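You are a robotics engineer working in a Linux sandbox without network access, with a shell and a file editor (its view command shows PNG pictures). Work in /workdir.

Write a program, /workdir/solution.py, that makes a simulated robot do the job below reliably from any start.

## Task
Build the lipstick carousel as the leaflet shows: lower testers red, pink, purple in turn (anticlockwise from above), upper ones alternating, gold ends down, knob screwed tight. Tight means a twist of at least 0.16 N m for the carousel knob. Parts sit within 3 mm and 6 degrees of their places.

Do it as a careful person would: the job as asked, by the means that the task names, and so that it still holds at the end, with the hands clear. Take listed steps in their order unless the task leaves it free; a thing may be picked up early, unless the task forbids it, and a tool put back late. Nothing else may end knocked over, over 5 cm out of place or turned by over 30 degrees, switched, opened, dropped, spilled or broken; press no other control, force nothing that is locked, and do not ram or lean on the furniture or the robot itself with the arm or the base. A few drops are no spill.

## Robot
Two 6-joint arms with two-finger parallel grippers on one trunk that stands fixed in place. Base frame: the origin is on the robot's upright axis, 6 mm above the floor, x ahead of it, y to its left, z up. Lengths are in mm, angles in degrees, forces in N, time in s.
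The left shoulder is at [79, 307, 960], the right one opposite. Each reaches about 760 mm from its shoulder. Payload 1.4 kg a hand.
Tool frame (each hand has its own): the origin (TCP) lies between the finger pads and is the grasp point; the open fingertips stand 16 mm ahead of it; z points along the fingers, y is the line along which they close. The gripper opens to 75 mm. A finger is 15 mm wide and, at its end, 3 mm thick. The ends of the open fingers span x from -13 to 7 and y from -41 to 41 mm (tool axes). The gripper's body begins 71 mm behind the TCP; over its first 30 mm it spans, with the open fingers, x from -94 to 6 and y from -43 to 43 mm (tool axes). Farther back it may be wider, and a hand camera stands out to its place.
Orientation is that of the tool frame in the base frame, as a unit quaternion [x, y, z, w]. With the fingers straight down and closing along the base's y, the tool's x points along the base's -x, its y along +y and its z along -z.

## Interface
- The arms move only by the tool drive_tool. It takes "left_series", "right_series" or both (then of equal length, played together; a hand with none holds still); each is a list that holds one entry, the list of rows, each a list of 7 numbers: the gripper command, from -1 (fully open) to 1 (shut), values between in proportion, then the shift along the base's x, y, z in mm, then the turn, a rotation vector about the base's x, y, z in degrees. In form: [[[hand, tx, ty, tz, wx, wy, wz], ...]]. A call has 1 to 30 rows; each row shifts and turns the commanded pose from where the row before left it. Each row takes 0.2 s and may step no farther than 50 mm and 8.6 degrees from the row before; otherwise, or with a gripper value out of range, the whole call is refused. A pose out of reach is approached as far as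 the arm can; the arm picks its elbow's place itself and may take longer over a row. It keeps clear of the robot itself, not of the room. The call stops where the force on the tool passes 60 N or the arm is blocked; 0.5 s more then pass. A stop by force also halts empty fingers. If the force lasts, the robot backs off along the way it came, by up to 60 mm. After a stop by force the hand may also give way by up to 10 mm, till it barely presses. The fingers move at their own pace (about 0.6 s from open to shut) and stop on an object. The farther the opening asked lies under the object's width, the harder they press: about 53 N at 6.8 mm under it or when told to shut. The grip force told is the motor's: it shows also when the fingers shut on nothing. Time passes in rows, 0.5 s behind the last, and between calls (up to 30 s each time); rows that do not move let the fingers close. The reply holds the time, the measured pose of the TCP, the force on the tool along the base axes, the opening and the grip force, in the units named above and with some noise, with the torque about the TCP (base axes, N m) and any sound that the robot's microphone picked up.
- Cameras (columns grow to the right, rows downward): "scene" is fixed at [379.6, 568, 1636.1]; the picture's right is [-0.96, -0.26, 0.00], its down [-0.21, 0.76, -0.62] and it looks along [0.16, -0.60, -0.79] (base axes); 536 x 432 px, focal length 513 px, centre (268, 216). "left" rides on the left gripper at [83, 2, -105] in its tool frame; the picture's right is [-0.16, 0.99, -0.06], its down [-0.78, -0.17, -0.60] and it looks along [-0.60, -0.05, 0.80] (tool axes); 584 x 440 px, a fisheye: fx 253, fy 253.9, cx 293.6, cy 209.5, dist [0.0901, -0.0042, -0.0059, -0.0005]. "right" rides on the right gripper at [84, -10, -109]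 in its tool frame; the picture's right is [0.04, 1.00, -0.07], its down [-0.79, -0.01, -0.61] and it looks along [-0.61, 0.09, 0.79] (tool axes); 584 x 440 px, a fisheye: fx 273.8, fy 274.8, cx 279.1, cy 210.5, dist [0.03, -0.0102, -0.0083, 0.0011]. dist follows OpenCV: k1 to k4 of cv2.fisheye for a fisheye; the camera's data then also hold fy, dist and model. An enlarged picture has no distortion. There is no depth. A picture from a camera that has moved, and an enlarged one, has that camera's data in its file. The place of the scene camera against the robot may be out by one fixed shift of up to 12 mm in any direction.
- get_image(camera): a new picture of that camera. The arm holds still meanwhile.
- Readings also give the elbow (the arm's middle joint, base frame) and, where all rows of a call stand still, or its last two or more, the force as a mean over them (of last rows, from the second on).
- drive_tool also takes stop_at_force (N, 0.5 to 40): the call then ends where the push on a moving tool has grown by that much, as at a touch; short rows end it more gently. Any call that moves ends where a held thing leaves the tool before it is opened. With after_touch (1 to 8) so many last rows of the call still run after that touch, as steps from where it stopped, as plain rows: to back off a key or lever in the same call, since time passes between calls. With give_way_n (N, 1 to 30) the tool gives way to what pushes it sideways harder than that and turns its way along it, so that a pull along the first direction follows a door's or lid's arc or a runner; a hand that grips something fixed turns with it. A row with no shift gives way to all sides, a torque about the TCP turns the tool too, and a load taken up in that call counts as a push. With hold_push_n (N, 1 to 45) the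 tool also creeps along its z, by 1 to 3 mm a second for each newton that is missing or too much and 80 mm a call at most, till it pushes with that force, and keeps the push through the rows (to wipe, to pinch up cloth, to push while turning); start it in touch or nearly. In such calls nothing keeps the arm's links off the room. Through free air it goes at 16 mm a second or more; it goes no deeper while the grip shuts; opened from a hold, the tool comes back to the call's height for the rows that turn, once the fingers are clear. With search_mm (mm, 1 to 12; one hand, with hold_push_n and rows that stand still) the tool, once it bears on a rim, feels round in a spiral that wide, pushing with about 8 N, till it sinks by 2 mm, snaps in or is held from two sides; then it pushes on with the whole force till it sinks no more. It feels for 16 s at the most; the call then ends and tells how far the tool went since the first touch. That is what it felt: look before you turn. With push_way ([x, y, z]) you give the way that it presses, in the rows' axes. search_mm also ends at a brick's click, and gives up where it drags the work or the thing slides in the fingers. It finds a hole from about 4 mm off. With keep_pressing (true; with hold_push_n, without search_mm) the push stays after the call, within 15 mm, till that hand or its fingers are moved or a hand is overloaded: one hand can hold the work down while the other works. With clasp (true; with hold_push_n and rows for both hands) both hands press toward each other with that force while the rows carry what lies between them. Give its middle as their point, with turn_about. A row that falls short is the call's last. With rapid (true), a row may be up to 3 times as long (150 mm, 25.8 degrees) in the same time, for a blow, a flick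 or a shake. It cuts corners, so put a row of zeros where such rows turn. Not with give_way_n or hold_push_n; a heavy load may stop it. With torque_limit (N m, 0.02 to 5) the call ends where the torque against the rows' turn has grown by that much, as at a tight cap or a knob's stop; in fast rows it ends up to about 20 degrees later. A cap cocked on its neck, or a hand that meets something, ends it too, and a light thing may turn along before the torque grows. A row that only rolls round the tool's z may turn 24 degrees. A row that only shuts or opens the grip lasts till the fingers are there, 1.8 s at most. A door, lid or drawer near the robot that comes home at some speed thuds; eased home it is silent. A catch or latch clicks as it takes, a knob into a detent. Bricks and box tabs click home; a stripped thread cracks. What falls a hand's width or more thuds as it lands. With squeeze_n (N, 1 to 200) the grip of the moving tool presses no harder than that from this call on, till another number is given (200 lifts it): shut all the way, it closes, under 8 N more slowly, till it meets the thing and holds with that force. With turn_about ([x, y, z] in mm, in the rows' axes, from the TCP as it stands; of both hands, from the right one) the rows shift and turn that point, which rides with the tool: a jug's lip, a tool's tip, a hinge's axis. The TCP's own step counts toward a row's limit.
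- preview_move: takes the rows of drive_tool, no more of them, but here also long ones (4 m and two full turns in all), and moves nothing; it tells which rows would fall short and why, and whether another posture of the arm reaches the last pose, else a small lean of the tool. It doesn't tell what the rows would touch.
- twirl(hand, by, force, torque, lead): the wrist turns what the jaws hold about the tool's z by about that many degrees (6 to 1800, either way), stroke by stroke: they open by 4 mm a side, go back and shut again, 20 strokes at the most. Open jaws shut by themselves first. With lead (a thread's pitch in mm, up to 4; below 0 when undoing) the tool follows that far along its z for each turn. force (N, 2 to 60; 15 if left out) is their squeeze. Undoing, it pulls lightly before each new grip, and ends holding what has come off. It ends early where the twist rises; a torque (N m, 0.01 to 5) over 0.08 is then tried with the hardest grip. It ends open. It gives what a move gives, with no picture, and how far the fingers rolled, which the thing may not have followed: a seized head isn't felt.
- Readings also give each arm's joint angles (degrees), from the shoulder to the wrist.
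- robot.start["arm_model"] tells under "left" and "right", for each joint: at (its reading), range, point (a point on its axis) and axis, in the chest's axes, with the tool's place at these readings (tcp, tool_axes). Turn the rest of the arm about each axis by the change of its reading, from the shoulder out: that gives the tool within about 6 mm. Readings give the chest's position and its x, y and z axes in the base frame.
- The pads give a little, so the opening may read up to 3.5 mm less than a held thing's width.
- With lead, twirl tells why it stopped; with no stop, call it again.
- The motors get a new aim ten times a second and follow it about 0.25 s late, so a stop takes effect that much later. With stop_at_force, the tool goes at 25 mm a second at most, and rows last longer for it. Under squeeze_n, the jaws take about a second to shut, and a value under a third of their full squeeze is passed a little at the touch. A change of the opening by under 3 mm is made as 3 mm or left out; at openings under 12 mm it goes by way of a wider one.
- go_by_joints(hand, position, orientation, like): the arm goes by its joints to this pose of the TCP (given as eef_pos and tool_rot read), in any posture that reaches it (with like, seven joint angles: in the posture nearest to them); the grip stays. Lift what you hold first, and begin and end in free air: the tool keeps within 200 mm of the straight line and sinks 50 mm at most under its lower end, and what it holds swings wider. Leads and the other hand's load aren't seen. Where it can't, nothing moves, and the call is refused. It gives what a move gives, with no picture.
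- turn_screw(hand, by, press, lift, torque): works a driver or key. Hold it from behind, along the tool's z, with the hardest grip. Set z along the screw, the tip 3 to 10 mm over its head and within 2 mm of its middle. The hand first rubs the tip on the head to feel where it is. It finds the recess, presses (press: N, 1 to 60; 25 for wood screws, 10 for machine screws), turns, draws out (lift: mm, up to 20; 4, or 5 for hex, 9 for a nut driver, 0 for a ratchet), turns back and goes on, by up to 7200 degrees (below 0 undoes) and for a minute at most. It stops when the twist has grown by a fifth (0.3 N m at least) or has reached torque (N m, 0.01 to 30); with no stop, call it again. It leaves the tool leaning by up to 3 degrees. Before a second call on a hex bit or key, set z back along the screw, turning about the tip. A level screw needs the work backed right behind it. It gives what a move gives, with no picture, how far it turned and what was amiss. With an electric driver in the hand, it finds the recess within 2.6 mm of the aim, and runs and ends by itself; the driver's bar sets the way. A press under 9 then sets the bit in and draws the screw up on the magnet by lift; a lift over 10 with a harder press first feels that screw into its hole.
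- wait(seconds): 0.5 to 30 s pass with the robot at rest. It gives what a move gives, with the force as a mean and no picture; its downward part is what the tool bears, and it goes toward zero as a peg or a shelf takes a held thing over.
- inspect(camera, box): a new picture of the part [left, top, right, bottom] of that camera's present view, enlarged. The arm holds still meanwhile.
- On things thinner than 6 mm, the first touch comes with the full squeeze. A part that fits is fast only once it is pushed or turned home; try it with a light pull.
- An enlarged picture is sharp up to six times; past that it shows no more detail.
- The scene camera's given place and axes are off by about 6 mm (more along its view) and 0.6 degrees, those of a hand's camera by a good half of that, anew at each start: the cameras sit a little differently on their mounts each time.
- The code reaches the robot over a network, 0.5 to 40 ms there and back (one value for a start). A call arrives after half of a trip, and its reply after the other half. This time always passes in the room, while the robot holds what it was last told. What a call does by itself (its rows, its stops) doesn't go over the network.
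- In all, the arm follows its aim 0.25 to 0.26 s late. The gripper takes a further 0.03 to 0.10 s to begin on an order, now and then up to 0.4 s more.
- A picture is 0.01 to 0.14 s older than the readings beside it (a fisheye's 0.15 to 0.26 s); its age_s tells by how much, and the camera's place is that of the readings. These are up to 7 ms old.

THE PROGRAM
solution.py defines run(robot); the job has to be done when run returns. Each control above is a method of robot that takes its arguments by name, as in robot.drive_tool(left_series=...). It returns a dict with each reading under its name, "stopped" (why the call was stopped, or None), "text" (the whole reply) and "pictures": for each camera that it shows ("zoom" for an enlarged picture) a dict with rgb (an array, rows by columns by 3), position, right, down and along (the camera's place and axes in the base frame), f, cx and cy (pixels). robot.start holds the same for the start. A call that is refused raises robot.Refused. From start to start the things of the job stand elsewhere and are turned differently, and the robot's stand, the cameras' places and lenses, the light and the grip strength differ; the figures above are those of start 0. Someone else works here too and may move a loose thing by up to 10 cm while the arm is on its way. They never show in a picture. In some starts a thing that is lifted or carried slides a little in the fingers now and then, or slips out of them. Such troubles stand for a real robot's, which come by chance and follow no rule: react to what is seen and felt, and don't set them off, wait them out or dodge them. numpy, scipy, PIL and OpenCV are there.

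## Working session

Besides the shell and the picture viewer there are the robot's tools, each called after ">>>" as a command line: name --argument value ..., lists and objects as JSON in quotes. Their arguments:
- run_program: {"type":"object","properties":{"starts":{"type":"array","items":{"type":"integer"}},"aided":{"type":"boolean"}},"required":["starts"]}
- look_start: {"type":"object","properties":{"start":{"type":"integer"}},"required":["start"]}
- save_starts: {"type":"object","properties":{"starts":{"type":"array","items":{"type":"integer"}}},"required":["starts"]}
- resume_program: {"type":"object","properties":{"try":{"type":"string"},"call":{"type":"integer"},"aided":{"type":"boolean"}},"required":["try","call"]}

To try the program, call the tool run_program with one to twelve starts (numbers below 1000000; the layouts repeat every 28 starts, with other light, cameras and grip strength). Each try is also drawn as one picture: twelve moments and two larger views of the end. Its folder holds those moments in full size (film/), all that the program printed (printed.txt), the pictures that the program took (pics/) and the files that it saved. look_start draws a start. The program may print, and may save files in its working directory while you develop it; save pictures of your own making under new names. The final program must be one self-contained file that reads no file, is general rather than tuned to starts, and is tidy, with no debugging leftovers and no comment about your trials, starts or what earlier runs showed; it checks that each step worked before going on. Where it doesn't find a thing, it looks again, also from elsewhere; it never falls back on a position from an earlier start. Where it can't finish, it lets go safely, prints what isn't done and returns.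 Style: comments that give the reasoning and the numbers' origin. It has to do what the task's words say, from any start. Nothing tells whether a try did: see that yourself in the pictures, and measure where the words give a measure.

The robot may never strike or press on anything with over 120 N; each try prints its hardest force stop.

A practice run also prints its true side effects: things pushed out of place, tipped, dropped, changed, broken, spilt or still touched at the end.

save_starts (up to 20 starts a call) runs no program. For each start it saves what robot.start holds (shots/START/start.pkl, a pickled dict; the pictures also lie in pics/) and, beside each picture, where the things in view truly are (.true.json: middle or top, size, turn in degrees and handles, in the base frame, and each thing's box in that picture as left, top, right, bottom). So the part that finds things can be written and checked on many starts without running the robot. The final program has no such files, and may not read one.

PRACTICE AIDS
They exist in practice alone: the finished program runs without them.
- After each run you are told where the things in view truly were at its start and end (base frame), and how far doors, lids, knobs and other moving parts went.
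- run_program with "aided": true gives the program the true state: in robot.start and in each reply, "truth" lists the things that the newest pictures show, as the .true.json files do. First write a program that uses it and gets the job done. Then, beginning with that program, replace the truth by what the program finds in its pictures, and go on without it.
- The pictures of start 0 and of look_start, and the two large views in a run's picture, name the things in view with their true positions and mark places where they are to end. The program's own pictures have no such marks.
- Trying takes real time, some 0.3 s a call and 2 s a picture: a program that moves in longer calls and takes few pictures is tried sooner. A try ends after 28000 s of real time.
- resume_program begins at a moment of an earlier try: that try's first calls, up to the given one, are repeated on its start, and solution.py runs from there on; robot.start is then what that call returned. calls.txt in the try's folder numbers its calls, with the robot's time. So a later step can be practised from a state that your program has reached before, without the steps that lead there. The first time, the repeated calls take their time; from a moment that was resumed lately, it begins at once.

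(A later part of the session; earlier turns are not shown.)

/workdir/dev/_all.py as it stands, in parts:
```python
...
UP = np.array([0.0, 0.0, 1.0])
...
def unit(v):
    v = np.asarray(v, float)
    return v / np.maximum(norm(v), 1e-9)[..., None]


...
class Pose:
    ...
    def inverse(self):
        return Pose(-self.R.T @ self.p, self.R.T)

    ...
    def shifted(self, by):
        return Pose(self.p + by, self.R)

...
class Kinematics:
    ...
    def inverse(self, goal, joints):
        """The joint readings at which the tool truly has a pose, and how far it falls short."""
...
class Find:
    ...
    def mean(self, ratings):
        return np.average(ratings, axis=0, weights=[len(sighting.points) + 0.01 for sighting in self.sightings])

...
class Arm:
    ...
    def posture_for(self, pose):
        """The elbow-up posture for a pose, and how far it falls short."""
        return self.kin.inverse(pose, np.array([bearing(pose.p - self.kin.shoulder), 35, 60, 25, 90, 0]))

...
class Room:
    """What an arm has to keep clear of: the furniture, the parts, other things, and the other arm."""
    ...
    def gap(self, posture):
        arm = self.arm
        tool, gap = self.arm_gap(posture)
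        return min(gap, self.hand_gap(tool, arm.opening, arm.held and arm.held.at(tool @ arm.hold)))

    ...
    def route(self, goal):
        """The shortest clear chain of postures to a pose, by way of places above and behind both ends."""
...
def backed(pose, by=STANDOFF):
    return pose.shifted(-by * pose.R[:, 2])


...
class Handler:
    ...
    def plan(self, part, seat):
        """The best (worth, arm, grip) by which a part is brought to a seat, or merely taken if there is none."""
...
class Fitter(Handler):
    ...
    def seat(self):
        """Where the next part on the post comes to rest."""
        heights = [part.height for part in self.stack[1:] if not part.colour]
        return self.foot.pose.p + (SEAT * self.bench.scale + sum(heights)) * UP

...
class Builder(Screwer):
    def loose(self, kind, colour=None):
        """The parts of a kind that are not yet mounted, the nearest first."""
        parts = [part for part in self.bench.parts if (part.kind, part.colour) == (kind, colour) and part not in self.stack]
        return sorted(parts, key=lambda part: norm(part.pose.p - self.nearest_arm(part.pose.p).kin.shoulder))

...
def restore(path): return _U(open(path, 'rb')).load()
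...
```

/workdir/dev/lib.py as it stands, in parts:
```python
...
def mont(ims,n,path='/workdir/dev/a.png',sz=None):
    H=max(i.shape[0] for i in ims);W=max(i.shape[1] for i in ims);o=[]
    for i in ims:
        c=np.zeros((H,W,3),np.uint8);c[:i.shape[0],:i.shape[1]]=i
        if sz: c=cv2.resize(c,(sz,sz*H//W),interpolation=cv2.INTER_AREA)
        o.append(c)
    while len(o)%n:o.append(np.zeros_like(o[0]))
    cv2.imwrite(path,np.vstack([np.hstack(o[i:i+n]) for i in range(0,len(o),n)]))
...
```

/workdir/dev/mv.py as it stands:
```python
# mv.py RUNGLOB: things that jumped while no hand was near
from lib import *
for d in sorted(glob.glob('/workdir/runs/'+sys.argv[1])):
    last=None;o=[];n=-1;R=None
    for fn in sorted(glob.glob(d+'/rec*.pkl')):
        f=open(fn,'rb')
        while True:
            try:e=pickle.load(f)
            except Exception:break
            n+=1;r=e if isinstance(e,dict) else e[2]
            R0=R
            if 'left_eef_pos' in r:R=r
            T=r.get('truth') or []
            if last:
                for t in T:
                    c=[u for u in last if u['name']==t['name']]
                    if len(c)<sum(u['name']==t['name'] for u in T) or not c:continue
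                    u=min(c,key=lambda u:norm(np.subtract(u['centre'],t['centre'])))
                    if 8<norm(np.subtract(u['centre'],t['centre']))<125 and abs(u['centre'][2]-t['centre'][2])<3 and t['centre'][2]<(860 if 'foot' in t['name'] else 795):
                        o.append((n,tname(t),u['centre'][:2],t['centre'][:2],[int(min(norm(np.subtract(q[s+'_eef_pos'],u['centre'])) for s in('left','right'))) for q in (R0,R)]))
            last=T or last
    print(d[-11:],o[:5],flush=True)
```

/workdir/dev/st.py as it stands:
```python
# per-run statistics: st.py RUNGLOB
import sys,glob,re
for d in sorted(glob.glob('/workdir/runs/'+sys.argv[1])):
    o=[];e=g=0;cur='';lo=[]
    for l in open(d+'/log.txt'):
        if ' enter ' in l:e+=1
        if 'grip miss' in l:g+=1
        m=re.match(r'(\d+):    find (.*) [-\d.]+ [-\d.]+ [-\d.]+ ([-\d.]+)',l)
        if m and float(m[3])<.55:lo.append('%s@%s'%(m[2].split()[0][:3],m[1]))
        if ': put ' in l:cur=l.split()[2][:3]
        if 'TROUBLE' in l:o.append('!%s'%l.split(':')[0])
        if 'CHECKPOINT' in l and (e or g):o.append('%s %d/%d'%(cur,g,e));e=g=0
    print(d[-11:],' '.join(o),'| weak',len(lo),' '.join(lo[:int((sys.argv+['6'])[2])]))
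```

>>> run_program --starts '[67,68,69,70,71,73,74,75,76,77,78,79]' --aided true

```text
start 67: the program ran to its end; ended at 1058 s after 775 calls; force stops 0; side effects: none; picture: runs/026_start67/film.png
truly, at the start (base frame, mm): carousel foot middle [508.0, -3.0, 838.0], turned -91.0 degrees; thrust ring middle [633.0, 90.0, 740.0], turned -107.0 degrees; thrust ring middle [555.0, 376.0, 740.0], turned -130.0 degrees; large carousel plate middle [469.0, 203.0, 753.0], turned -90.0 degrees; spacer tube middle [425.0, 301.0, 759.0], turned -91.0 degrees; small carousel plate middle [634.0, 193.0, 753.0], turned -78.0 degrees; sign drum middle [662.0, -103.0, 758.0], turned -105.0 degrees; red lipstick tester middle [435.0, -284.0, 773.0], turned -52.0 degrees; pink lipstick tester middle [480.0, -246.0, 773.0], turned -70.0 degrees; purple lipstick tester middle [440.0, -165.0, 773.0], turned 39.0 degrees; red lipstick tester middle [484.0, -167.0, 773.0], turned 26.0 degrees; pink lipstick tester middle [439.0, -205.0, 773.0], turned -145.0 degrees; purple lipstick tester middle [477.0, -325.0, 773.0], turned 21.0 degrees; orange lipstick tester middle [482.0, -207.0, 773.0], turned 88.0 degrees; brown lipstick tester middle [437.0, -244.0, 773.0], turned -157.0 degrees; orange lipstick tester middle [433.0, -323.0, 773.0], turned 9.0 degrees
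truly, at the end (base frame, mm): carousel foot middle [509.0, -3.0, 838.0], turned -92.0 degrees; thrust ring middle [509.0, -4.0, 847.0], turned -101.0 degrees; thrust ring middle [509.0, -3.0, 757.0], turned -179.0 degrees; large carousel plate middle [509.0, -3.0, 778.0], turned 104.0 degrees; spacer tube middle [510.0, -3.0, 819.0], turned -15.0 degrees; small carousel plate middle [509.0, -3.0, 868.0], turned 114.0 degrees; sign drum middle [510.0, -3.0, 906.0], turned -90.0 degrees; red lipstick tester middle [498.0, 45.0, 798.0], turned -155.0 degrees; pink lipstick tester middle [462.0, 11.0, 798.0], turned -65.0 degrees; purple lipstick tester middle [545.0, 31.0, 798.0], turned -88.0 degrees; red lipstick tester middle [521.0, -51.0, 798.0], turned 115.0 degrees; pink lipstick tester middle [556.0, -17.0, 798.0], turned 25.0 degrees; purple lipstick tester middle [474.0, -37.0, 798.0], turned 47.0 degrees; orange lipstick tester middle [473.0, 11.0, 888.0], turned 114.0 degrees; brown lipstick tester middle [524.0, 33.0, 888.0], turned 80.0 degrees; orange lipstick tester middle [547.0, -19.0, 888.0], turned -167.0 degrees
real 2082 cpu 117 MB 501

start 68: the program ran to its end; ended at 1028 s after 731 calls; force stops 0; side effects: none; picture: runs/026_start68/film.png
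truly, at the start (base frame, mm): carousel foot middle [515.0, -53.0, 845.0], turned -111.0 degrees; thrust ring middle [652.0, 44.0, 735.0], turned -104.0 degrees; thrust ring middle [701.0, 306.0, 735.0], turned -123.0 degrees; large carousel plate middle [497.0, 118.0, 749.0], turned -116.0 degrees; spacer tube middle [581.0, 286.0, 757.0], turned -93.0 degrees; small carousel plate middle [657.0, 157.0, 749.0], turned -96.0 degrees; sign drum middle [639.0, -219.0, 755.0], turned -119.0 degrees; red lipstick tester middle [458.0, -301.0, 772.0], turned -45.0 degrees; pink lipstick tester middle [514.0, -267.0, 772.0], turned 71.0 degrees; purple lipstick tester middle [484.0, -170.0, 772.0], turned -35.0 degrees; red lipstick tester middle [531.0, -180.0, 772.0], turned -57.0 degrees; pink lipstick tester middle [475.0, -214.0, 772.0], turned -97.0 degrees; purple lipstick tester middle [497.0, -354.0, 772.0], turned -38.0 degrees; orange lipstick tester middle [523.0, -223.0, 772.0], turned 65.0 degrees; brown lipstick tester middle [466.0, -257.0, 772.0], turned 29.0 degrees; orange lipstick tester middle [449.0, -345.0, 772.0], turned 29.0 degrees
truly, at the end (base frame, mm): carousel foot middle [515.0, -53.0, 845.0], turned -111.0 degrees; thrust ring middle [514.0, -53.0, 855.0], turned -117.0 degrees; thrust ring middle [515.0, -53.0, 754.0], turned -155.0 degrees; large carousel plate middle [515.0, -53.0, 778.0], turned 100.0 degrees; spacer tube middle [515.0, -52.0, 823.0], turned -131.0 degrees; small carousel plate middle [515.0, -53.0, 878.0], turned 108.0 degrees; sign drum middle [515.0, -53.0, 922.0], turned -98.0 degrees; red lipstick tester middle [507.0, 1.0, 800.0], turned -149.0 degrees; pink lipstick tester middle [463.0, -34.0, 800.0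], turned 85.0 degrees; purple lipstick tester middle [473.0, -88.0, 800.0], turned -25.0 degrees; red lipstick tester middle [525.0, -107.0, 800.0], turned 45.0 degrees; pink lipstick tester middle [567.0, -73.0, 800.0], turned 62.0 degrees; purple lipstick tester middle [558.0, -19.0, 800.0], turned -137.0 degrees; orange lipstick tester middle [476.0, -33.0, 901.0], turned 88.0 degrees; brown lipstick tester middle [536.0, -14.0, 901.0], turned -84.0 degrees; orange lipstick tester middle [555.0, -74.0, 901.0], turned -143.0 degrees
real 1960 cpu 110 MB 504

start 69: the program did not end by itself; ended at 57 s after 44 calls; force stops 0; side effects: none; picture: runs/026_start69/film.png
truly, at the start (base frame, mm): carousel foot middle [499.0, -53.0, 844.0], turned -96.0 degrees; thrust ring middle [682.0, 42.0, 746.0], turned -75.0 degrees; thrust ring middle [668.0, 305.0, 746.0], turned -70.0 degrees; large carousel plate middle [661.0, 169.0, 759.0], turned -65.0 degrees; spacer tube middle [477.0, 298.0, 766.0], turned -119.0 degrees; small carousel plate middle [488.0, 159.0, 759.0], turned -104.0 degrees; sign drum middle [699.0, -87.0, 764.0], turned -127.0 degrees; red lipstick tester middle [464.0, -323.0, 779.0], turned 45.0 degrees; pink lipstick tester middle [515.0, -293.0, 779.0], turned 123.0 degrees; purple lipstick tester middle [489.0, -207.0, 779.0], turned -36.0 degrees; red lipstick tester middle [532.0, -216.0, 779.0], turned -79.0 degrees; pink lipstick tester middle [481.0, -246.0, 779.0], turned 169.0 degrees; purple lipstick tester middle [498.0, -371.0, 779.0], turned 89.0 degrees; orange lipstick tester middle [523.0, -255.0, 779.0], turned -146.0 degrees; brown lipstick tester middle [472.0, -284.0, 779.0], turned -149.0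 degrees; orange lipstick tester middle [455.0, -361.0, 779.0], turned 44.0 degrees
truly, at the end (base frame, mm): carousel foot middle [499.0, -53.0, 844.0], turned -96.0 degrees; thrust ring middle [682.0, 42.0, 746.0], turned -75.0 degrees; thrust ring middle [668.0, 305.0, 746.0], turned -70.0 degrees; large carousel plate middle [661.0, 169.0, 759.0], turned -65.0 degrees; spacer tube middle [477.0, 298.0, 766.0], turned -119.0 degrees; small carousel plate middle [488.0, 159.0, 759.0], turned -104.0 degrees; sign drum middle [699.0, -87.0, 764.0], turned -127.0 degrees; red lipstick tester middle [464.0, -323.0, 779.0], turned 45.0 degrees; pink lipstick tester middle [515.0, -293.0, 779.0], turned 123.0 degrees; purple lipstick tester middle [489.0, -207.0, 779.0], turned -36.0 degrees; red lipstick tester middle [532.0, -216.0, 779.0], turned -79.0 degrees; pink lipstick tester middle [481.0, -246.0, 779.0], turned 169.0 degrees; purple lipstick tester middle [498.0, -371.0, 779.0], turned 89.0 degrees; orange lipstick tester middle [523.0, -255.0, 779.0], turned -146.0 degrees; brown lipstick tester middle [472.0, -284.0, 779.0], turned -149.0 degrees; orange lipstick tester middle [455.0, -361.0, 779.0], turned 44.0 degrees

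start 70: the program did not end by itself; ended at 58 s after 44 calls; force stops 0; side effects: none; picture: runs/026_start70/film.png
truly, at the start (base frame, mm): carousel foot middle [504.0, 6.0, 845.0], turned -103.0 degrees; thrust ring middle [655.0, -26.0, 745.0], turned -130.0 degrees; thrust ring middle [568.0, 392.0, 745.0], turned -101.0 degrees; large carousel plate middle [624.0, 235.0, 758.0], turned -92.0 degrees; spacer tube middle [642.0, 353.0, 765.0], turned -101.0 degrees; small carousel plate middle [452.0, 234.0, 758.0], turned -83.0 degrees; sign drum middle [652.0, -80.0, 763.0], turned -123.0 degrees; red lipstick tester middle [461.0, -285.0, 778.0], turned 178.0 degrees; pink lipstick tester middle [498.0, -238.0, 778.0], turned -112.0 degrees; purple lipstick tester middle [442.0, -166.0, 778.0], turned -118.0 degrees; red lipstick tester middle [485.0, -159.0, 778.0], turned 10.0 degrees; pink lipstick tester middle [448.0, -205.0, 778.0], turned -128.0 degrees; purple lipstick tester middle [511.0, -317.0, 778.0], turned -74.0 degrees; orange lipstick tester middle [491.0, -198.0, 778.0], turned -133.0 degrees; brown lipstick tester middle [454.0, -245.0, 778.0], turned -141.0 degrees; orange lipstick tester middle [467.0, -324.0, 778.0], turned 64.0 degrees
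truly, at the end (base frame, mm): carousel foot middle [504.0, 6.0, 845.0], turned -103.0 degrees; thrust ring middle [655.0, -26.0, 745.0], turned -130.0 degrees; thrust ring middle [568.0, 392.0, 745.0], turned -101.0 degrees; large carousel plate middle [624.0, 235.0, 758.0], turned -92.0 degrees; spacer tube middle [642.0, 353.0, 765.0], turned -101.0 degrees; small carousel plate middle [452.0, 234.0, 758.0], turned -83.0 degrees; sign drum middle [652.0, -80.0, 763.0], turned -123.0 degrees; red lipstick tester middle [461.0, -285.0, 778.0], turned 178.0 degrees; pink lipstick tester middle [498.0, -238.0, 778.0], turned -112.0 degrees; purple lipstick tester middle [442.0, -166.0, 778.0], turned -118.0 degrees; red lipstick tester middle [485.0, -159.0, 778.0], turned 10.0 degrees; pink lipstick tester middle [448.0, -205.0, 778.0], turned -128.0 degrees; purple lipstick tester middle [511.0, -317.0, 778.0], turned -74.0 degrees; orange lipstick tester middle [491.0, -198.0, 778.0], turned -133.0 degrees; brown lipstick tester middle [454.0, -245.0, 778.0], turned -141.0 degrees; orange lipstick tester middle [467.0, -324.0, 778.0], turned 64.0 degrees

start 71: the program ran to its end; ended at 942 s after 670 calls; force stops 0; side effects: none; picture: runs/026_start71/film.png
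truly, at the start (base frame, mm): carousel foot middle [499.0, 31.0, 858.0], turned -78.0 degrees; thrust ring middle [692.0, 51.0, 751.0], turned -91.0 degrees; thrust ring middle [606.0, 388.0, 751.0], turned -91.0 degrees; large carousel plate middle [463.0, 202.0, 765.0], turned -96.0 degrees; spacer tube middle [491.0, 369.0, 772.0], turned -103.0 degrees; small carousel plate middle [641.0, 283.0, 765.0], turned -80.0 degrees; sign drum middle [678.0, -98.0, 770.0], turned -84.0 degrees; red lipstick tester middle [433.0, -217.0, 786.0], turned 58.0 degrees; pink lipstick tester middle [490.0, -188.0, 786.0], turned 16.0 degrees; purple lipstick tester middle [469.0, -93.0, 786.0], turned -160.0 degrees; red lipstick tester middle [514.0, -106.0, 786.0], turned -44.0 degrees; pink lipstick tester middle [457.0, -134.0, 786.0], turned -77.0 degrees; purple lipstick tester middle [466.0, -271.0, 786.0], turned 174.0 degrees; orange lipstick tester middle [502.0, -147.0, 786.0], turned 17.0 degrees; brown lipstick tester middle [445.0, -175.0, 786.0], turned -109.0 degrees; orange lipstick tester middle [421.0, -258.0, 786.0], turned -41.0 degrees
truly, at the end (base frame, mm): carousel foot middle [499.0, 31.0, 858.0], turned -78.0 degrees; thrust ring middle [498.0, 31.0, 866.0], turned -102.0 degrees; thrust ring middle [499.0, 31.0, 769.0], turned -134.0 degrees; large carousel plate middle [499.0, 31.0, 792.0], turned 111.0 degrees; spacer tube middle [499.0, 31.0, 836.0], turned -141.0 degrees; small carousel plate middle [499.0, 31.0, 889.0], turned 158.0 degrees; sign drum middle [499.0, 32.0, 931.0], turned -45.0 degrees; red lipstick tester middle [481.0, 81.0, 814.0], turned -52.0 degrees; pink lipstick tester middle [447.0, 39.0, 814.0], turned 43.0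 degrees; purple lipstick tester middle [466.0, -10.0, 814.0], turned -151.0 degrees; red lipstick tester middle [518.0, -19.0, 814.0], turned 33.0 degrees; pink lipstick tester middle [552.0, 22.0, 814.0], turned 81.0 degrees; purple lipstick tester middle [534.0, 72.0, 814.0], turned 77.0 degrees; orange lipstick tester middle [460.0, 14.0, 911.0], turned 36.0 degrees; brown lipstick tester middle [483.0, 71.0, 911.0], turned -179.0 degrees; orange lipstick tester middle [539.0, 48.0, 911.0], turned -169.0 degrees
Trouble: the left arm stopped: stopped in row 26 (left hand): the held thing left the tool; the commanded pose is now the measured one.
real 1842 cpu 107 MB 543

start 73: the program ran to its end; ended at 1126 s after 824 calls; force stops 0; side effects: none; picture: runs/026_start73/film.png
truly, at the start (base frame, mm): carousel foot middle [571.0, -5.0, 866.0], turned -103.0 degrees; thrust ring middle [733.0, 48.0, 755.0], turned -97.0 degrees; thrust ring middle [623.0, 345.0, 755.0], turned -58.0 degrees; large carousel plate middle [482.0, 172.0, 769.0], turned -70.0 degrees; spacer tube middle [572.0, 303.0, 776.0], turned -102.0 degrees; small carousel plate middle [636.0, 212.0, 769.0], turned -78.0 degrees; sign drum middle [617.0, -189.0, 774.0], turned -73.0 degrees; red lipstick tester middle [428.0, -289.0, 791.0], turned -69.0 degrees; pink lipstick tester middle [485.0, -256.0, 791.0], turned 57.0 degrees; purple lipstick tester middle [456.0, -158.0, 791.0], turned -104.0 degrees; red lipstick tester middle [503.0, -168.0, 791.0], turned -142.0 degrees; pink lipstick tester middle [446.0, -202.0, 791.0], turned -6.0 degrees; purple lipstick tester middle [466.0, -343.0, 791.0], turned -96.0 degrees; orange lipstick tester middle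 [494.0, -212.0, 791.0], turned -114.0 degrees; brown lipstick tester middle [437.0, -246.0, 791.0], turned 72.0 degrees; orange lipstick tester middle [419.0, -333.0, 791.0], turned -34.0 degrees
truly, at the end (base frame, mm): carousel foot middle [571.0, -9.0, 866.0], turned -109.0 degrees; thrust ring middle [571.0, -9.0, 875.0], turned -98.0 degrees; large carousel plate middle [571.0, -9.0, 798.0], turned -142.0 degrees; spacer tube middle [570.0, -9.0, 843.0], turned -138.0 degrees; small carousel plate middle [571.0, -9.0, 899.0], turned 136.0 degrees; sign drum middle [571.0, -8.0, 942.0], turned -51.0 degrees; red lipstick tester middle [521.0, 13.0, 820.0], turned -107.0 degrees; pink lipstick tester middle [528.0, -42.0, 820.0], turned 74.0 degrees; purple lipstick tester middle [578.0, -63.0, 820.0], turned -18.0 degrees; red lipstick tester middle [622.0, -31.0, 820.0], turned 26.0 degrees; pink lipstick tester middle [615.0, 24.0, 820.0], turned -124.0 degrees; purple lipstick tester middle [565.0, 46.0, 820.0], turned 157.0 degrees; orange lipstick tester middle [526.0, -9.0, 921.0], turned -99.0 degrees; brown lipstick tester middle [572.0, 36.0, 921.0], turned -33.0 degrees; orange lipstick tester middle [616.0, -9.0, 921.0], turned -170.0 degrees; brown lipstick tester middle [571.0, -53.0, 921.0], turned 81.0 degrees
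Trouble: the ring is out of reach.
Trouble: the ring is not seen where it should be.
real 1993 cpu 112 MB 715

start 74: the program ran to its end; ended at 1000 s after 736 calls; force stops 0; side effects: none; picture: runs/026_start74/film.png
truly, at the start (base frame, mm): carousel foot middle [497.0, -17.0, 850.0], turned -85.0 degrees; thrust ring middle [651.0, 33.0, 737.0], turned -58.0 degrees; thrust ring middle [628.0, 378.0, 737.0], turned -116.0 degrees; large carousel plate middle [445.0, 240.0, 752.0], turned -70.0 degrees; spacer tube middle [543.0, 338.0, 759.0], turned -112.0 degrees; small carousel plate middle [604.0, 250.0, 752.0], turned -74.0 degrees; sign drum middle [667.0, -93.0, 757.0], turned -92.0 degrees; red lipstick tester middle [480.0, -292.0, 774.0], turned -138.0 degrees; pink lipstick tester middle [525.0, -241.0, 774.0], turned -133.0 degrees; purple lipstick tester middle [466.0, -157.0, 774.0], turned 46.0 degrees; red lipstick tester middle [515.0, -151.0, 774.0], turned -43.0 degrees; pink lipstick tester middle [471.0, -202.0, 774.0], turned -44.0 degrees; purple lipstick tester middle [535.0, -332.0, 774.0], turned -119.0 degrees; orange lipstick tester middle [520.0, -196.0, 774.0], turned -161.0 degrees; brown lipstick tester middle [476.0, -247.0, 774.0], turned 90.0 degrees; orange lipstick tester middle [485.0, -337.0, 774.0], turned -172.0 degrees
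truly, at the end (base frame, mm): carousel foot middle [500.0, -17.0, 850.0], turned -90.0 degrees; thrust ring middle [500.0, -18.0, 859.0], turned -76.0 degrees; thrust ring middle [500.0, -17.0, 756.0], turned -159.0 degrees; large carousel plate middle [500.0, -18.0, 781.0], turned 138.0 degrees; spacer tube middle [499.0, -17.0, 827.0], turned -157.0 degrees; small carousel plate middle [501.0, -17.0, 883.0], turned 114.0 degrees; sign drum middle [500.0, -17.0, 927.0], turned -83.0 degrees; red lipstick tester middle [459.0, 20.0, 803.0], turned 138.0 degrees; pink lipstick tester middle [447.0, -35.0, 803.0], turned -127.0 degrees; purple lipstick tester middle [513.0, 37.0, 803.0], turned -65.0 degrees; red lipstick tester middle [542.0, -56.0, 803.0], turned 123.0 degrees; pink lipstick tester middle [554.0, -1.0, 803.0], turned 129.0 degrees; purple lipstick tester middle [488.0, -72.0, 803.0], turned 14.0 degrees; orange lipstick tester middle [458.0, -1.0, 906.0], turned -143.0 degrees; brown lipstick tester middle [517.0, 25.0, 906.0], turned -34.0 degrees; orange lipstick tester middle [543.0, -34.0, 906.0], turned 16.0 degrees
real 1879 cpu 106 MB 495

start 75: the program did not end by itself; ended at 57 s after 44 calls; force stops 0; side effects: none; picture: runs/026_start75/film.png
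truly, at the start (base frame, mm): carousel foot middle [556.0, 32.0, 842.0], turned -99.0 degrees; thrust ring middle [667.0, 78.0, 746.0], turned -58.0 degrees; thrust ring middle [582.0, 356.0, 746.0], turned -98.0 degrees; large carousel plate middle [607.0, 211.0, 758.0], turned -88.0 degrees; spacer tube middle [473.0, 357.0, 765.0], turned -106.0 degrees; small carousel plate middle [469.0, 198.0, 758.0], turned -101.0 degrees; sign drum middle [718.0, -41.0, 763.0], turned -72.0 degrees; red lipstick tester middle [496.0, -292.0, 778.0], turned -39.0 degrees; pink lipstick tester middle [523.0, -241.0, 778.0], turned 49.0 degrees; purple lipstick tester middle [456.0, -182.0, 778.0], turned 0.0 degrees; red lipstick tester middle [497.0, -168.0, 778.0], turned 123.0 degrees; pink lipstick tester middle [469.0, -219.0, 778.0], turned -170.0 degrees; purple lipstick tester middle [549.0, -315.0, 778.0], turned -134.0 degrees; orange lipstick tester middle [510.0, -204.0, 778.0], turned -146.0 degrees; brown lipstick tester middle [483.0, -255.0, 778.0], turned 72.0 degrees; orange lipstick tester middle [509.0, -329.0, 778.0], turned 140.0 degrees
truly, at the end (base frame, mm): carousel foot middle [556.0, 32.0, 842.0], turned -99.0 degrees; thrust ring middle [667.0, 78.0, 746.0], turned -58.0 degrees; thrust ring middle [582.0, 356.0, 746.0], turned -98.0 degrees; large carousel plate middle [607.0, 211.0, 758.0], turned -88.0 degrees; spacer tube middle [473.0, 357.0, 765.0], turned -106.0 degrees; small carousel plate middle [469.0, 198.0, 758.0], turned -101.0 degrees; sign drum middle [718.0, -41.0, 763.0], turned -72.0 degrees; red lipstick tester middle [496.0, -292.0, 778.0], turned -39.0 degrees; pink lipstick tester middle [523.0, -241.0, 778.0],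 turned 49.0 degrees; purple lipstick tester middle [456.0, -182.0, 778.0], turned 0.0 degrees; red lipstick tester middle [497.0, -168.0, 778.0], turned 123.0 degrees; pink lipstick tester middle [469.0, -219.0, 778.0], turned -170.0 degrees; purple lipstick tester middle [549.0, -315.0, 778.0], turned -134.0 degrees; orange lipstick tester middle [510.0, -204.0, 778.0], turned -146.0 degrees; brown lipstick tester middle [483.0, -255.0, 778.0], turned 72.0 degrees; orange lipstick tester middle [509.0, -329.0, 778.0], turned 140.0 degrees

start 76: the program ran to its end; ended at 1044 s after 775 calls; force stops 0; side effects: none; picture: runs/026_start76/film.png
truly, at the start (base frame, mm): carousel foot middle [538.0, 54.0, 837.0], turned -71.0 degrees; thrust ring middle [684.0, 56.0, 738.0], turned -89.0 degrees; thrust ring middle [603.0, 381.0, 738.0], turned -84.0 degrees; large carousel plate middle [487.0, 234.0, 751.0], turned -74.0 degrees; spacer tube middle [439.0, 381.0, 757.0], turned -97.0 degrees; small carousel plate middle [643.0, 276.0, 751.0], turned -86.0 degrees; sign drum middle [718.0, -53.0, 755.0], turned -94.0 degrees; red lipstick tester middle [514.0, -260.0, 771.0], turned -1.0 degrees; pink lipstick tester middle [538.0, -206.0, 771.0], turned 35.0 degrees; purple lipstick tester middle [465.0, -150.0, 771.0], turned 67.0 degrees; red lipstick tester middle [506.0, -132.0, 771.0], turned -43.0 degrees; pink lipstick tester middle [482.0, -187.0, 771.0], turned 53.0 degrees; purple lipstick tester middle [570.0, -279.0, 771.0], turned -67.0 degrees; orange lipstick tester middle [522.0, -169.0, 771.0], turned 108.0 degrees; brown lipstick tester middle [498.0, -223.0, 771.0], turned 151.0 degrees; orange lipstick tester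 middle [530.0, -297.0, 771.0], turned -116.0 degrees
truly, at the end (base frame, mm): carousel foot middle [537.0, 55.0, 837.0], turned -72.0 degrees; thrust ring middle [538.0, 55.0, 845.0], turned -47.0 degrees; thrust ring middle [538.0, 55.0, 755.0], turned -127.0 degrees; large carousel plate middle [538.0, 54.0, 776.0], turned 137.0 degrees; spacer tube middle [538.0, 55.0, 817.0], turned -119.0 degrees; small carousel plate middle [538.0, 54.0, 867.0], turned 155.0 degrees; sign drum middle [538.0, 55.0, 906.0], turned -53.0 degrees; red lipstick tester middle [502.0, 89.0, 796.0], turned -81.0 degrees; pink lipstick tester middle [490.0, 40.0, 796.0], turned 29.0 degrees; purple lipstick tester middle [550.0, 103.0, 796.0], turned -55.0 degrees; red lipstick tester middle [574.0, 20.0, 796.0], turned 104.0 degrees; pink lipstick tester middle [585.0, 68.0, 796.0], turned -134.0 degrees; purple lipstick tester middle [526.0, 6.0, 796.0], turned 17.0 degrees; orange lipstick tester middle [500.0, 41.0, 887.0], turned 129.0 degrees; brown lipstick tester middle [525.0, 92.0, 887.0], turned 76.0 degrees; orange lipstick tester middle [576.0, 67.0, 887.0], turned 121.0 degrees
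real 1962 cpu 105 MB 499

start 77: the program ran to its end; ended at 958 s after 739 calls; force stops 0; side effects: none; picture: runs/026_start77/film.png
truly, at the start (base frame, mm): carousel foot middle [542.0, -20.0, 855.0], turned -92.0 degrees; thrust ring middle [643.0, 91.0, 749.0], turned -126.0 degrees; thrust ring middle [596.0, 313.0, 749.0], turned -108.0 degrees; large carousel plate middle [658.0, 224.0, 762.0], turned -68.0 degrees; spacer tube middle [505.0, 347.0, 770.0], turned -90.0 degrees; small carousel plate middle [439.0, 175.0, 762.0], turned -101.0 degrees; sign drum middle [752.0, -115.0, 768.0], turned -93.0 degrees; red lipstick tester middle [434.0, -310.0, 784.0], turned -73.0 degrees; pink lipstick tester middle [493.0, -285.0, 784.0], turned 165.0 degrees; purple lipstick tester middle [477.0, -189.0, 784.0], turned 70.0 degrees; red lipstick tester middle [522.0, -204.0, 784.0], turned 20.0 degrees; pink lipstick tester middle [463.0, -229.0, 784.0], turned -42.0 degrees; purple lipstick tester middle [464.0, -366.0, 784.0], turned -178.0 degrees; orange lipstick tester middle [507.0, -245.0, 784.0], turned 84.0 degrees; brown lipstick tester middle [449.0, -270.0, 784.0], turned -35.0 degrees; orange lipstick tester middle [420.0, -351.0, 784.0], turned -26.0 degrees
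truly, at the end (base frame, mm): carousel foot middle [541.0, -21.0, 855.0], turned -92.0 degrees; thrust ring middle [542.0, -21.0, 864.0], turned -119.0 degrees; thrust ring middle [542.0, -20.0, 767.0], turned 31.0 degrees; large carousel plate middle [542.0, -21.0, 790.0], turned 133.0 degrees; spacer tube middle [542.0, -21.0, 834.0], turned -119.0 degrees; small carousel plate middle [541.0, -21.0, 887.0], turned 145.0 degrees; sign drum middle [541.0, -21.0, 929.0], turned -69.0 degrees; red lipstick tester middle [507.0, 19.0, 811.0], turned -167.0 degrees; pink lipstick tester middle [490.0, -33.0, 811.0], turned -164.0 degrees; purple lipstick tester middle [525.0, -71.0, 811.0], turned 167.0 degrees; red lipstick tester middle [578.0, -61.0, 811.0], turned -170.0 degrees; pink lipstick tester middle [594.0, -10.0, 811.0], turned 136.0 degrees; purple lipstick tester middle [559.0, 30.0, 811.0], turned 76.0 degrees; orange lipstick tester middle [499.0, -28.0, 908.0], turned 109.0 degrees; brown lipstick tester middle [535.0, 21.0, 908.0], turned -115.0 degrees; orange lipstick tester middle [584.0, -15.0, 908.0], turned -163.0 degrees
real 1868 cpu 109 MB 499

start 78: the program did not end by itself; ended at 96 s after 50 calls; force stops 0; side effects: none; picture: runs/026_start78/film.png
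truly, at the start (base frame, mm): carousel foot middle [595.0, -32.0, 833.0], turned -99.0 degrees; thrust ring middle [643.0, 68.0, 735.0], turned -93.0 degrees; thrust ring middle [639.0, 299.0, 735.0], turned -48.0 degrees; large carousel plate middle [673.0, 170.0, 748.0], turned -82.0 degrees; spacer tube middle [530.0, 339.0, 754.0], turned -125.0 degrees; small carousel plate middle [458.0, 158.0, 748.0], turned -88.0 degrees; sign drum middle [631.0, -142.0, 753.0], turned -88.0 degrees; red lipstick tester middle [480.0, -332.0, 768.0], turned -32.0 degrees; pink lipstick tester middle [508.0, -281.0, 768.0], turned 115.0 degrees; purple lipstick tester middle [442.0, -220.0, 768.0], turned -8.0 degrees; red lipstick tester middle [483.0, -206.0, 768.0], turned 133.0 degrees; pink lipstick tester middle [455.0, -257.0, 768.0], turned 21.0 degrees; purple lipstick tester middle [533.0, -356.0, 768.0], turned -13.0 degrees; orange lipstick tester middle [496.0, -244.0, 768.0], turned 79.0 degrees; brown lipstick tester middle [467.0, -295.0, 768.0], turned -146.0 degrees; orange lipstick tester middle [492.0, -370.0, 768.0], turned 133.0 degrees
truly, at the end (base frame, mm): carousel foot middle [595.0, -32.0, 833.0], turned -99.0 degrees; thrust ring middle [643.0, 68.0, 735.0], turned -93.0 degrees; thrust ring middle [639.0, 299.0, 735.0], turned -48.0 degrees; large carousel plate middle [673.0, 170.0, 748.0], turned -82.0 degrees; spacer tube middle [530.0, 339.0, 754.0], turned -125.0 degrees; small carousel plate middle [458.0, 158.0, 748.0], turned -88.0 degrees; sign drum middle [631.0, -142.0, 753.0], turned -88.0 degrees; red lipstick tester middle [480.0, -332.0, 768.0], turned -32.0 degrees; pink lipstick tester middle [508.0, -281.0, 768.0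], turned 115.0 degrees; purple lipstick tester middle [442.0, -220.0, 768.0], turned -8.0 degrees; red lipstick tester middle [483.0, -206.0, 768.0], turned 133.0 degrees; pink lipstick tester middle [455.0, -257.0, 768.0], turned 21.0 degrees; purple lipstick tester middle [533.0, -356.0, 768.0], turned -13.0 degrees; orange lipstick tester middle [496.0, -244.0, 768.0], turned 79.0 degrees; brown lipstick tester middle [467.0, -295.0, 768.0], turned -146.0 degrees; orange lipstick tester middle [492.0, -370.0, 768.0], turned 133.0 degrees

start 79: the program ran to its end; ended at 1040 s after 785 calls; force stops 0; side effects: none; picture: runs/026_start79/film.png
truly, at the start (base frame, mm): carousel foot middle [522.0, -6.0, 852.0], turned -87.0 degrees; thrust ring middle [688.0, 27.0, 742.0], turned -66.0 degrees; thrust ring middle [589.0, 319.0, 742.0], turned -102.0 degrees; large carousel plate middle [458.0, 211.0, 757.0], turned -78.0 degrees; spacer tube middle [542.0, 330.0, 764.0], turned -119.0 degrees; small carousel plate middle [670.0, 220.0, 757.0], turned -100.0 degrees; sign drum middle [691.0, -41.0, 762.0], turned -89.0 degrees; red lipstick tester middle [505.0, -263.0, 779.0], turned -140.0 degrees; pink lipstick tester middle [535.0, -205.0, 779.0], turned -148.0 degrees; purple lipstick tester middle [459.0, -139.0, 779.0], turned 57.0 degrees; red lipstick tester middle [504.0, -122.0, 779.0], turned 25.0 degrees; pink lipstick tester middle [474.0, -180.0, 779.0], turned 46.0 degrees; purple lipstick tester middle [566.0, -288.0, 779.0], turned 63.0 degrees; orange lipstick tester middle [519.0, -163.0, 779.0], turned 121.0 degrees; brown lipstick tester middle [489.0, -222.0, 779.0], turned 36.0 degrees; orange lipstick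 tester middle [520.0, -305.0, 779.0], turned 93.0 degrees
truly, at the end (base frame, mm): carousel foot middle [521.0, -6.0, 852.0], turned -86.0 degrees; large carousel plate middle [522.0, -6.0, 785.0], turned 131.0 degrees; spacer tube middle [522.0, -6.0, 830.0], turned -157.0 degrees; small carousel plate middle [522.0, -6.0, 885.0], turned 108.0 degrees; sign drum middle [522.0, -6.0, 928.0], turned -79.0 degrees; red lipstick tester middle [486.0, 35.0, 807.0], turned 132.0 degrees; pink lipstick tester middle [468.0, -17.0, 807.0], turned -108.0 degrees; purple lipstick tester middle [540.0, 45.0, 807.0], turned -60.0 degrees; red lipstick tester middle [558.0, -48.0, 807.0], turned 114.0 degrees; purple lipstick tester middle [504.0, -58.0, 807.0], turned 164.0 degrees; orange lipstick tester middle [483.0, 14.0, 907.0], turned 141.0 degrees; orange lipstick tester middle [562.0, -27.0, 907.0], turned -58.0 degrees; brown lipstick tester middle [501.0, -46.0, 907.0], turned 167.0 degrees; carousel knob middle [521.0, -6.0, 965.0], turned -84.0 degrees; hair dye box middle [39.0, 513.0, 994.0], turned 2.0 degrees; mailer left front ear middle [446.0, -677.0, 739.0], turned to -0.0 degrees (shut 90.0, open 0.0)
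truly, parts that move: mailer left front ear turns from 90 (shut) to 0 (open) degrees: -0 at the start, -0 to -0 on the way, -0 at the end
Trouble: the right arm has no clear way.
real 1997 cpu 112 MB 501
```

```bash
cd /workdir; for s in 69 70 75 78; do echo == $s; cat runs/026_start$s/printed.txt | tail -3; tail -1 runs/026_start$s/log.txt | cut -c1-150; done; dmesg 2>/dev/null | grep -i -E "oom|killed" | tail -6 | cut -c1-200; grep -h "overview change" runs/026_*/log.txt | awk '{printf "%s ",$4}'; echo; python dev/st.py '026_*' 4 | grep -v -E "start(69|70|75|78)"
```

```text
== 69
44: search ring [684.11 44.52 742.61] 0.63
== 70
44:   shade brown tester [10.09 0.41 -0.79] [28.34 61.08 450.81 32.10 3.37]
== 75
44: search orange tester [508.76 -328.02 747.65] 0.96
== 78
49:   move left 5 <[629.4 299.3 747.6] h-0.2 t50.0> miss [0.00 -0.04 0.19 -0.16 0.05 0.01] F [-3.00 -0.60 1.30] op 44.80
0.04 0.26 0.05 0.08 0.40 0.40 0.04 0.07 0.07 0.07 0.14 0.14 0.04 0.05 0.03 0.07 0.13 0.13 0.05 0.07 0.22 0.22 0.03 0.05 0.07 0.09 0.04 0.30 0.10 0.10 0.12 0.12 0.02 0.07 0.11 0.11 0.06 0.06 
026_start67 rin 1/5 lar 2/4 red 1/4 pur 1/6 pin 3/4 red 2/4 pur 1/6 pin 1/5 spa 2/4 rin 2/5 sma 1/5 bro 2/4 ora 1/8 bro 1/5 ora 1/5 dru 2/4 kno 1/4 | weak 1 rin@115
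026_start68 rin 2/5 lar 2/3 red 3/4 pur 2/4 pin 1/4 red 1/4 pur 2/5 pin 2/4 spa 1/4 rin 3/4 sma 3/5 bro 2/3 ora 3/3 bro 1/4 ora 2/5 dru 2/3 kno 1/3 | weak 0 
026_start71 !71 rin 2/5 lar 1/4 red 3/4 pur 2/3 pin 2/4 red 1/4 pur 2/3 pin 1/4 spa 2/5 rin 3/3 sma 1/3 bro 1/3 ora 2/4 bro 1/5 ora 2/6 dru 3/4 kno 1/4 | weak 0 
026_start73 rin 2/4 !80 !125 lar 1/5 red 4/4 pur 1/4 pin 2/4 red 1/4 pur 1/4 pin 2/7 spa 1/5 rin 3/3 sma 4/3 bro 1/3 ora 2/3 bro 2/4 ora 4/3 dru 3/3 kno 1/4 | weak 0 
026_start74 rin 2/4 lar 2/3 red 2/4 pur 3/5 pin 2/4 red 2/3 pur 1/3 pin 2/5 spa 2/3 rin 3/4 sma 1/5 bro 1/3 ora 2/3 bro 1/3 ora 1/4 dru 2/4 kno 3/4 | weak 0 
026_start76 rin 1/4 lar 2/9 red 1/4 pur 2/6 pin 2/5 red 1/4 pur 1/4 pin 1/4 spa 2/4 rin 6/4 sma 1/3 bro 2/4 ora 1/4 bro 1/4 ora 2/4 dru 2/4 kno 1/3 | weak 0 
026_start77 rin 2/5 lar 2/8 red 2/4 pur 1/5 pin 3/3 red 1/4 pur 1/13 pin 1/3 spa 1/4 rin 2/4 sma 1/4 bro 2/3 ora 2/3 bro 1/7 ora 1/7 dru 3/5 kno 2/4 | weak 0 
026_start79 rin 1/5 lar 1/3 red 1/8 pur 2/4 pin 1/5 red 2/4 pur 1/4 pin 1/3 spa 1/6 rin 2/4 sma 1/5 bro 2/6 ora 2/4 bro 3/4 ora 2/7 !525 dru 3/4 kno 1/4 | weak 0 
```

```bash
cd /workdir && grep -E "TROUBLE|HEARD" runs/026_*/log.txt | cut -c6-170; for s in 67 68 71 73 74 76 77 79; do echo $s $(grep -E "STROKE|pressed" runs/026_start$s/log.txt | tail -4 | sed -E 's/\[[^]]*\]//g; s/\(.*rel//; s/STROKE//' ); done; python dev/mv.py '026_*'
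```

```text
026_start71/log.txt:71: TROUBLE the left arm stopped: stopped in row 26 (left hand): the held thing left the tool; the commanded pose is now the measured one
026_start73/log.txt:80: TROUBLE the ring is out of reach
026_start73/log.txt:125: TROUBLE the ring is not seen where it should be
026_start79/log.txt:525: TROUBLE the right arm has no clear way
67 753: pressed 0.12 754: 0.30 20.00 False 763: 2.03 20.00 True 772: 1.77 20.00 True
68 709: pressed 0.08 710: 2.13 20.00 False 717: 1.66 20.00 True 728: 1.62 20.00 True
71 648: pressed 0.01 649: 2.62 20.00 False 656: 2.40 20.00 True 667: 2.23 20.00 True
73 802: pressed 0.08 803: 2.11 20.00 False 810: 1.92 20.00 True 821: 1.65 20.00 True
74 714: pressed 0.04 715: 2.56 20.00 False 722: 1.86 20.00 True 733: 1.88 20.00 True
76 753: pressed 0.09 754: 2.28 20.00 False 761: 2.07 20.00 True 772: 1.97 20.00 True
77 715: pressed 0.16 716: 2.31 20.00 False 723: 2.10 24.00 True 736: 2.16 24.00 True
79 765: pressed 0.06 766: 2.23 24.00 False 773: 1.72 24.00 True 782: 2.01 24.00 True
026_start67 []
026_start68 []
026_start69 []
026_start70 []
026_start71 []
026_start73 [(50, 'ring', [733.0, 48.0], [680.0, 68.0], [15, 60])]
026_start74 []
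026_start75 []
026_start76 []
026_start77 []
026_start78 []
026_start79 []
```

```bash
cd /workdir && grep "overview change" runs/026_*/log.txt | awk '$4>0.1{print $1,$4}' | tr '\n' ' '; cd dev; cat > t43.py <<'E'
from lib import *
ims=[]
for s in (67,68,74,77,79):
    f=[p for p in sorted(glob.glob(f'/workdir/runs/026_start{s}/pics/*.png')) if ('left' in p or 'right' in p) and '/000_' not in p][:4]
    for a,b in (f[:2],f[2:]):
        A,B=[cv2.GaussianBlur(np.float32(cv2.imread(p)),(0,0),2) for p in (a,b)]
        d=np.abs(A/np.median(A)-B/np.median(B)).max(2)
        print(s,a[-13:],cv2.phaseCorrelate(A.mean(2),B.mean(2))[0])
        im=cv2.imread(a)//2;im[...,2]=np.clip(im[...,2]+d*900,0,255);ims.append(im[::-1,::-1])
mont(ims[:8],4,sz=400)
E
python t43.py
```

```text
runs/026_start67/log.txt:44: 0.26 runs/026_start68/log.txt:23: 0.40 runs/026_start68/log.txt:44: 0.40 runs/026_start70/log.txt:23: 0.14 runs/026_start70/log.txt:44: 0.14 runs/026_start73/log.txt:104: 0.13 runs/026_start73/log.txt:125: 0.13 runs/026_start74/log.txt:23: 0.22 runs/026_start74/log.txt:44: 0.22 runs/026_start76/log.txt:44: 0.30 runs/026_start77/log.txt:23: 0.12 runs/026_start77/log.txt:44: 0.12 runs/026_start79/log.txt:23: 0.11 runs/026_start79/log.txt:44: 0.11 67 004_right.png (0.003173035848362815, 0.02561865987010492)
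67 /028_left.png (-0.3760977435956647, 0.1621916515974533)
68 004_right.png (-0.17564760733876028, -0.4671749616894374)
68 /029_left.png (0.0019728951323259025, 0.00936896280549604)
74 004_right.png (-0.3695905363520069, -0.07718658541872969)
74 /028_left.png (0.01276255620456368, 0.00363632819482973)
77 003_right.png (-0.05605909053281266, 0.025882893702402043)
77 /028_left.png (-0.005690751578185882, 0.009497169594851584)
79 003_right.png (0.10515349609016766, -0.1635612141327556)
79 /028_left.png (0.0004579543205522896, -0.014458295798391418)
```

View /workdir/dev/a.png

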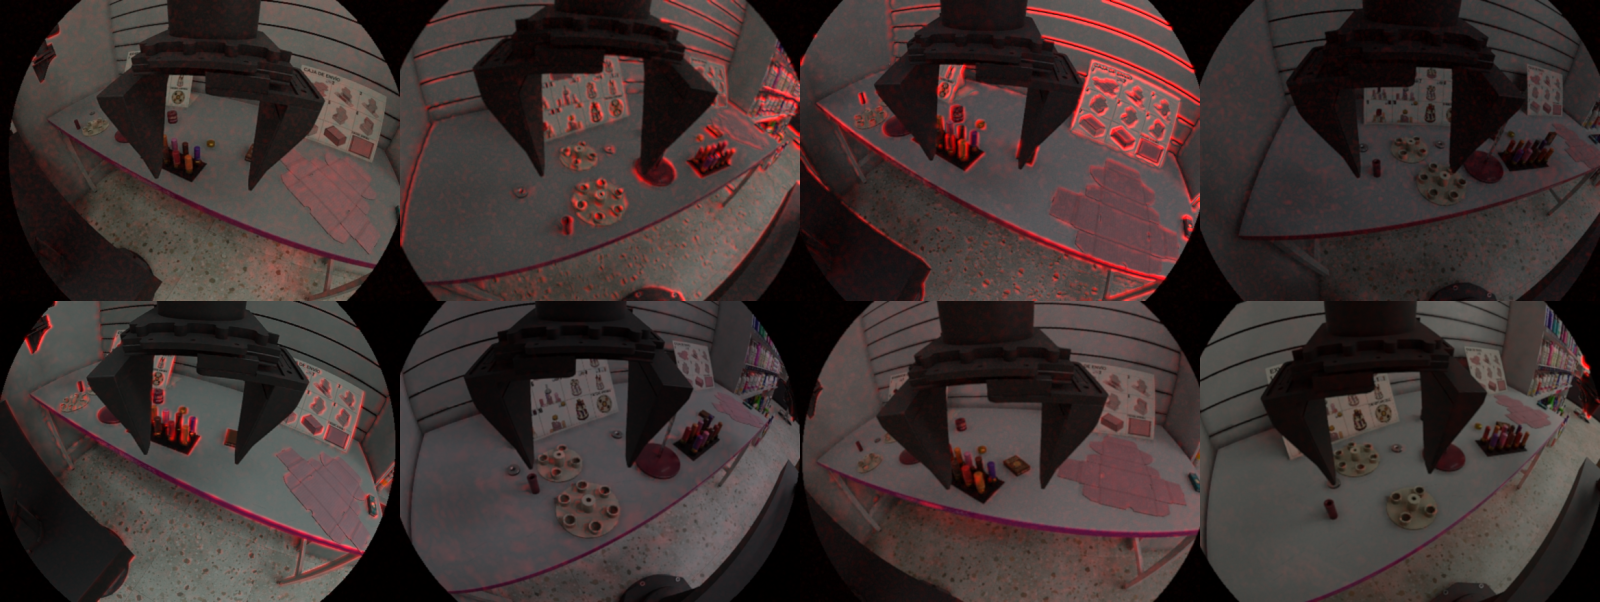

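```bash
cd /workdir/dev && grep -n "paint(\|hsv()" ../src/*.py | cut -c1-170; cat t9.py; cat > t44.py <<'E'
from lib import *
b=restore('/workdir/runs/026_start79/ck_525.pkl');B=b.bench;a=B.right
b.side=0
w,a,g=b.plan(b.loose('drum')[0],b.seat())
R=Room(B,a);print(a.pose.p,a.opening,R.gap(a.posture),R.gap(a.posture_for(backed(g))[0]))
nodes = [a.posture, a.posture_for(backed(g))[0]]
for end, pose in enumerate((a.pose, backed(g))):
    back = unit((a.kin.shoulder - pose.p) * [1, 1, 0])
    print([(rise,retreat,round(R.gap(a.kin.inverse(pose.shifted(rise * UP + retreat * back), nodes[end])[0]))) for rise, retreat in itertools.product((0, 45, 100, 180, 270), (0, 90, 190))])
E
python t44.py
```

```text
../src/30_vision.py:77:    def paint(self, name):
../src/30_vision.py:81:                suits = np.max([self.paint(colour) for colour in CAP_COLOURS], axis=0)
../src/30_vision.py:84:                h, s, v = cv2.split(np.float32(self.hsv()))
../src/30_vision.py:224:                paints += (view.pick(view.paint(paint), pixels[:, span]) * inside[:, span]).mean(axis=1) / len(groups)
../src/60_bench.py:92:            depth = cv2.distanceTransform(cv2.medianBlur(np.uint8(view.paint("maroon") > 0.5), 9), cv2.DIST_L2, 3)
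../src/60_bench.py:115:            suits = view.pick(view.paint(paint), pixels)
../src/60_bench.py:117:            weight = view.covers(pixels) * np.maximum(1 - view.pick(view.paint("black"), pixels), suits)
../src/60_bench.py:137:        shades = [view.pick(view.hsv(), view.project(points[view.sees(points, others, find.part)]))[:, 1]
../src/60_bench.py:182:            shades = [view.pick(view.hsv(), view.project(points))
../src/60_bench.py:204:            _, saturation, brightness = view.pick(view.hsv(), pixels).T
../src/80_build.py:282:            suits[angle] = 0.3 * (angle == 0) + sum(view.pick(view.paint(twin.colour), view.project(ball(twin.badge, 5))).mean()
from lib import *
import re
for run in sys.argv[1:]:
    S._LOG[0]=open(f'/tmp/s{run}.txt','w')
    t0=time.time();st,B,V=survey_views(run,18)
    try: B.interpret(V)
    except Trouble as e: print(e)
    L=open(f'/tmp/s{run}.txt').read()
    sc=sorted((float(m[1]),m[0]) for m in re.findall(r'search (\D+) \[.*\] ([\d.]+)',L))
    print(run,compare(B,st['truth']).split('stretch')[1],'t',round(time.time()-t0),len(B.clutter),(B.clutter[:,2].max(initial=0)-B.table).round(),sc[:2],re.findall(r'candidate knob \[(\d+)\S* (-?\d+).* (\S+) (\S+)',L)[:2])
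 plan drum [691.11 -41.77 737.94] 5.64 right <[685.8 -44.9 787.7] h30.3 t48.0>
[456.44  -5.66 974.48] 60.0 14.0 12.820932741519783
[(0, 0, 14), (0, 90, 14), (0, 190, 14), (45, 0, 14), (45, 90, 14), (45, 190, 14), (100, 0, 14), (100, 90, 14), (100, 190, 14), (180, 0, 14), (180, 90, 14), (180, 190, 14), (270, 0, 14), (270, 90, 14), (270, 190, 14)]
[(0, 0, 13), (0, 90, -5), (0, 190, 14), (45, 0, 14), (45, 90, 4), (45, 190, 14), (100, 0, 14), (100, 90, 14), (100, 190, 14), (180, 0, 14), (180, 90, 14), (180, 190, 14), (270, 0, 14), (270, 90, 14), (270, 190, 14)]
```

```bash
cd /workdir/dev && cat >> t44.py <<'E'
try: print(R.route(backed(g)))
except Trouble as e: print(e)
print(B.left.pose.p,B.foot.top,B.table)
for p,q in ((a.pose,backed(g).shifted(270*UP)),(a.pose.shifted(100*UP),backed(g).shifted(270*UP)),(backed(g).shifted(45*UP),backed(g)),(backed(g).shifted(100*UP),backed(g)),(backed(g).shifted(270*UP),backed(g))):
    A,C=a.posture_for(p)[0],a.posture_for(q)[0]
    print([round(R.gap(A+s*(C-A))) for s in np.linspace(0,1,20)])
E
python t44.py | tail -7
```

```text
the right arm has no clear way
[438.47 175.45 978.3 ] [520.43  -6.68 965.35] 738.093780136423
[14, 14, 14, 14, 14, 14, 14, 14, 14, 14, 14, 14, 14, 14, 14, 14, 14, 14, 14, 14]
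[14, 14, 14, 14, 14, 14, 14, 14, 14, 14, 14, 14, 14, 14, 14, 14, 14, 14, 14, 14]
[14, 14, 14, 14, 14, 14, 14, 14, 14, 14, 13, 13, 13, 11, 11, 11, 11, 12, 13, 13]
[14, 14, 14, 14, 14, 14, 14, 14, 14, 14, 14, 14, 14, 14, 14, 14, 13, 11, 12, 13]
[14, 14, 14, 14, 14, 14, 14, 14, 14, 14, 14, 14, 14, 14, 14, 14, 14, 14, 11, 13]
```

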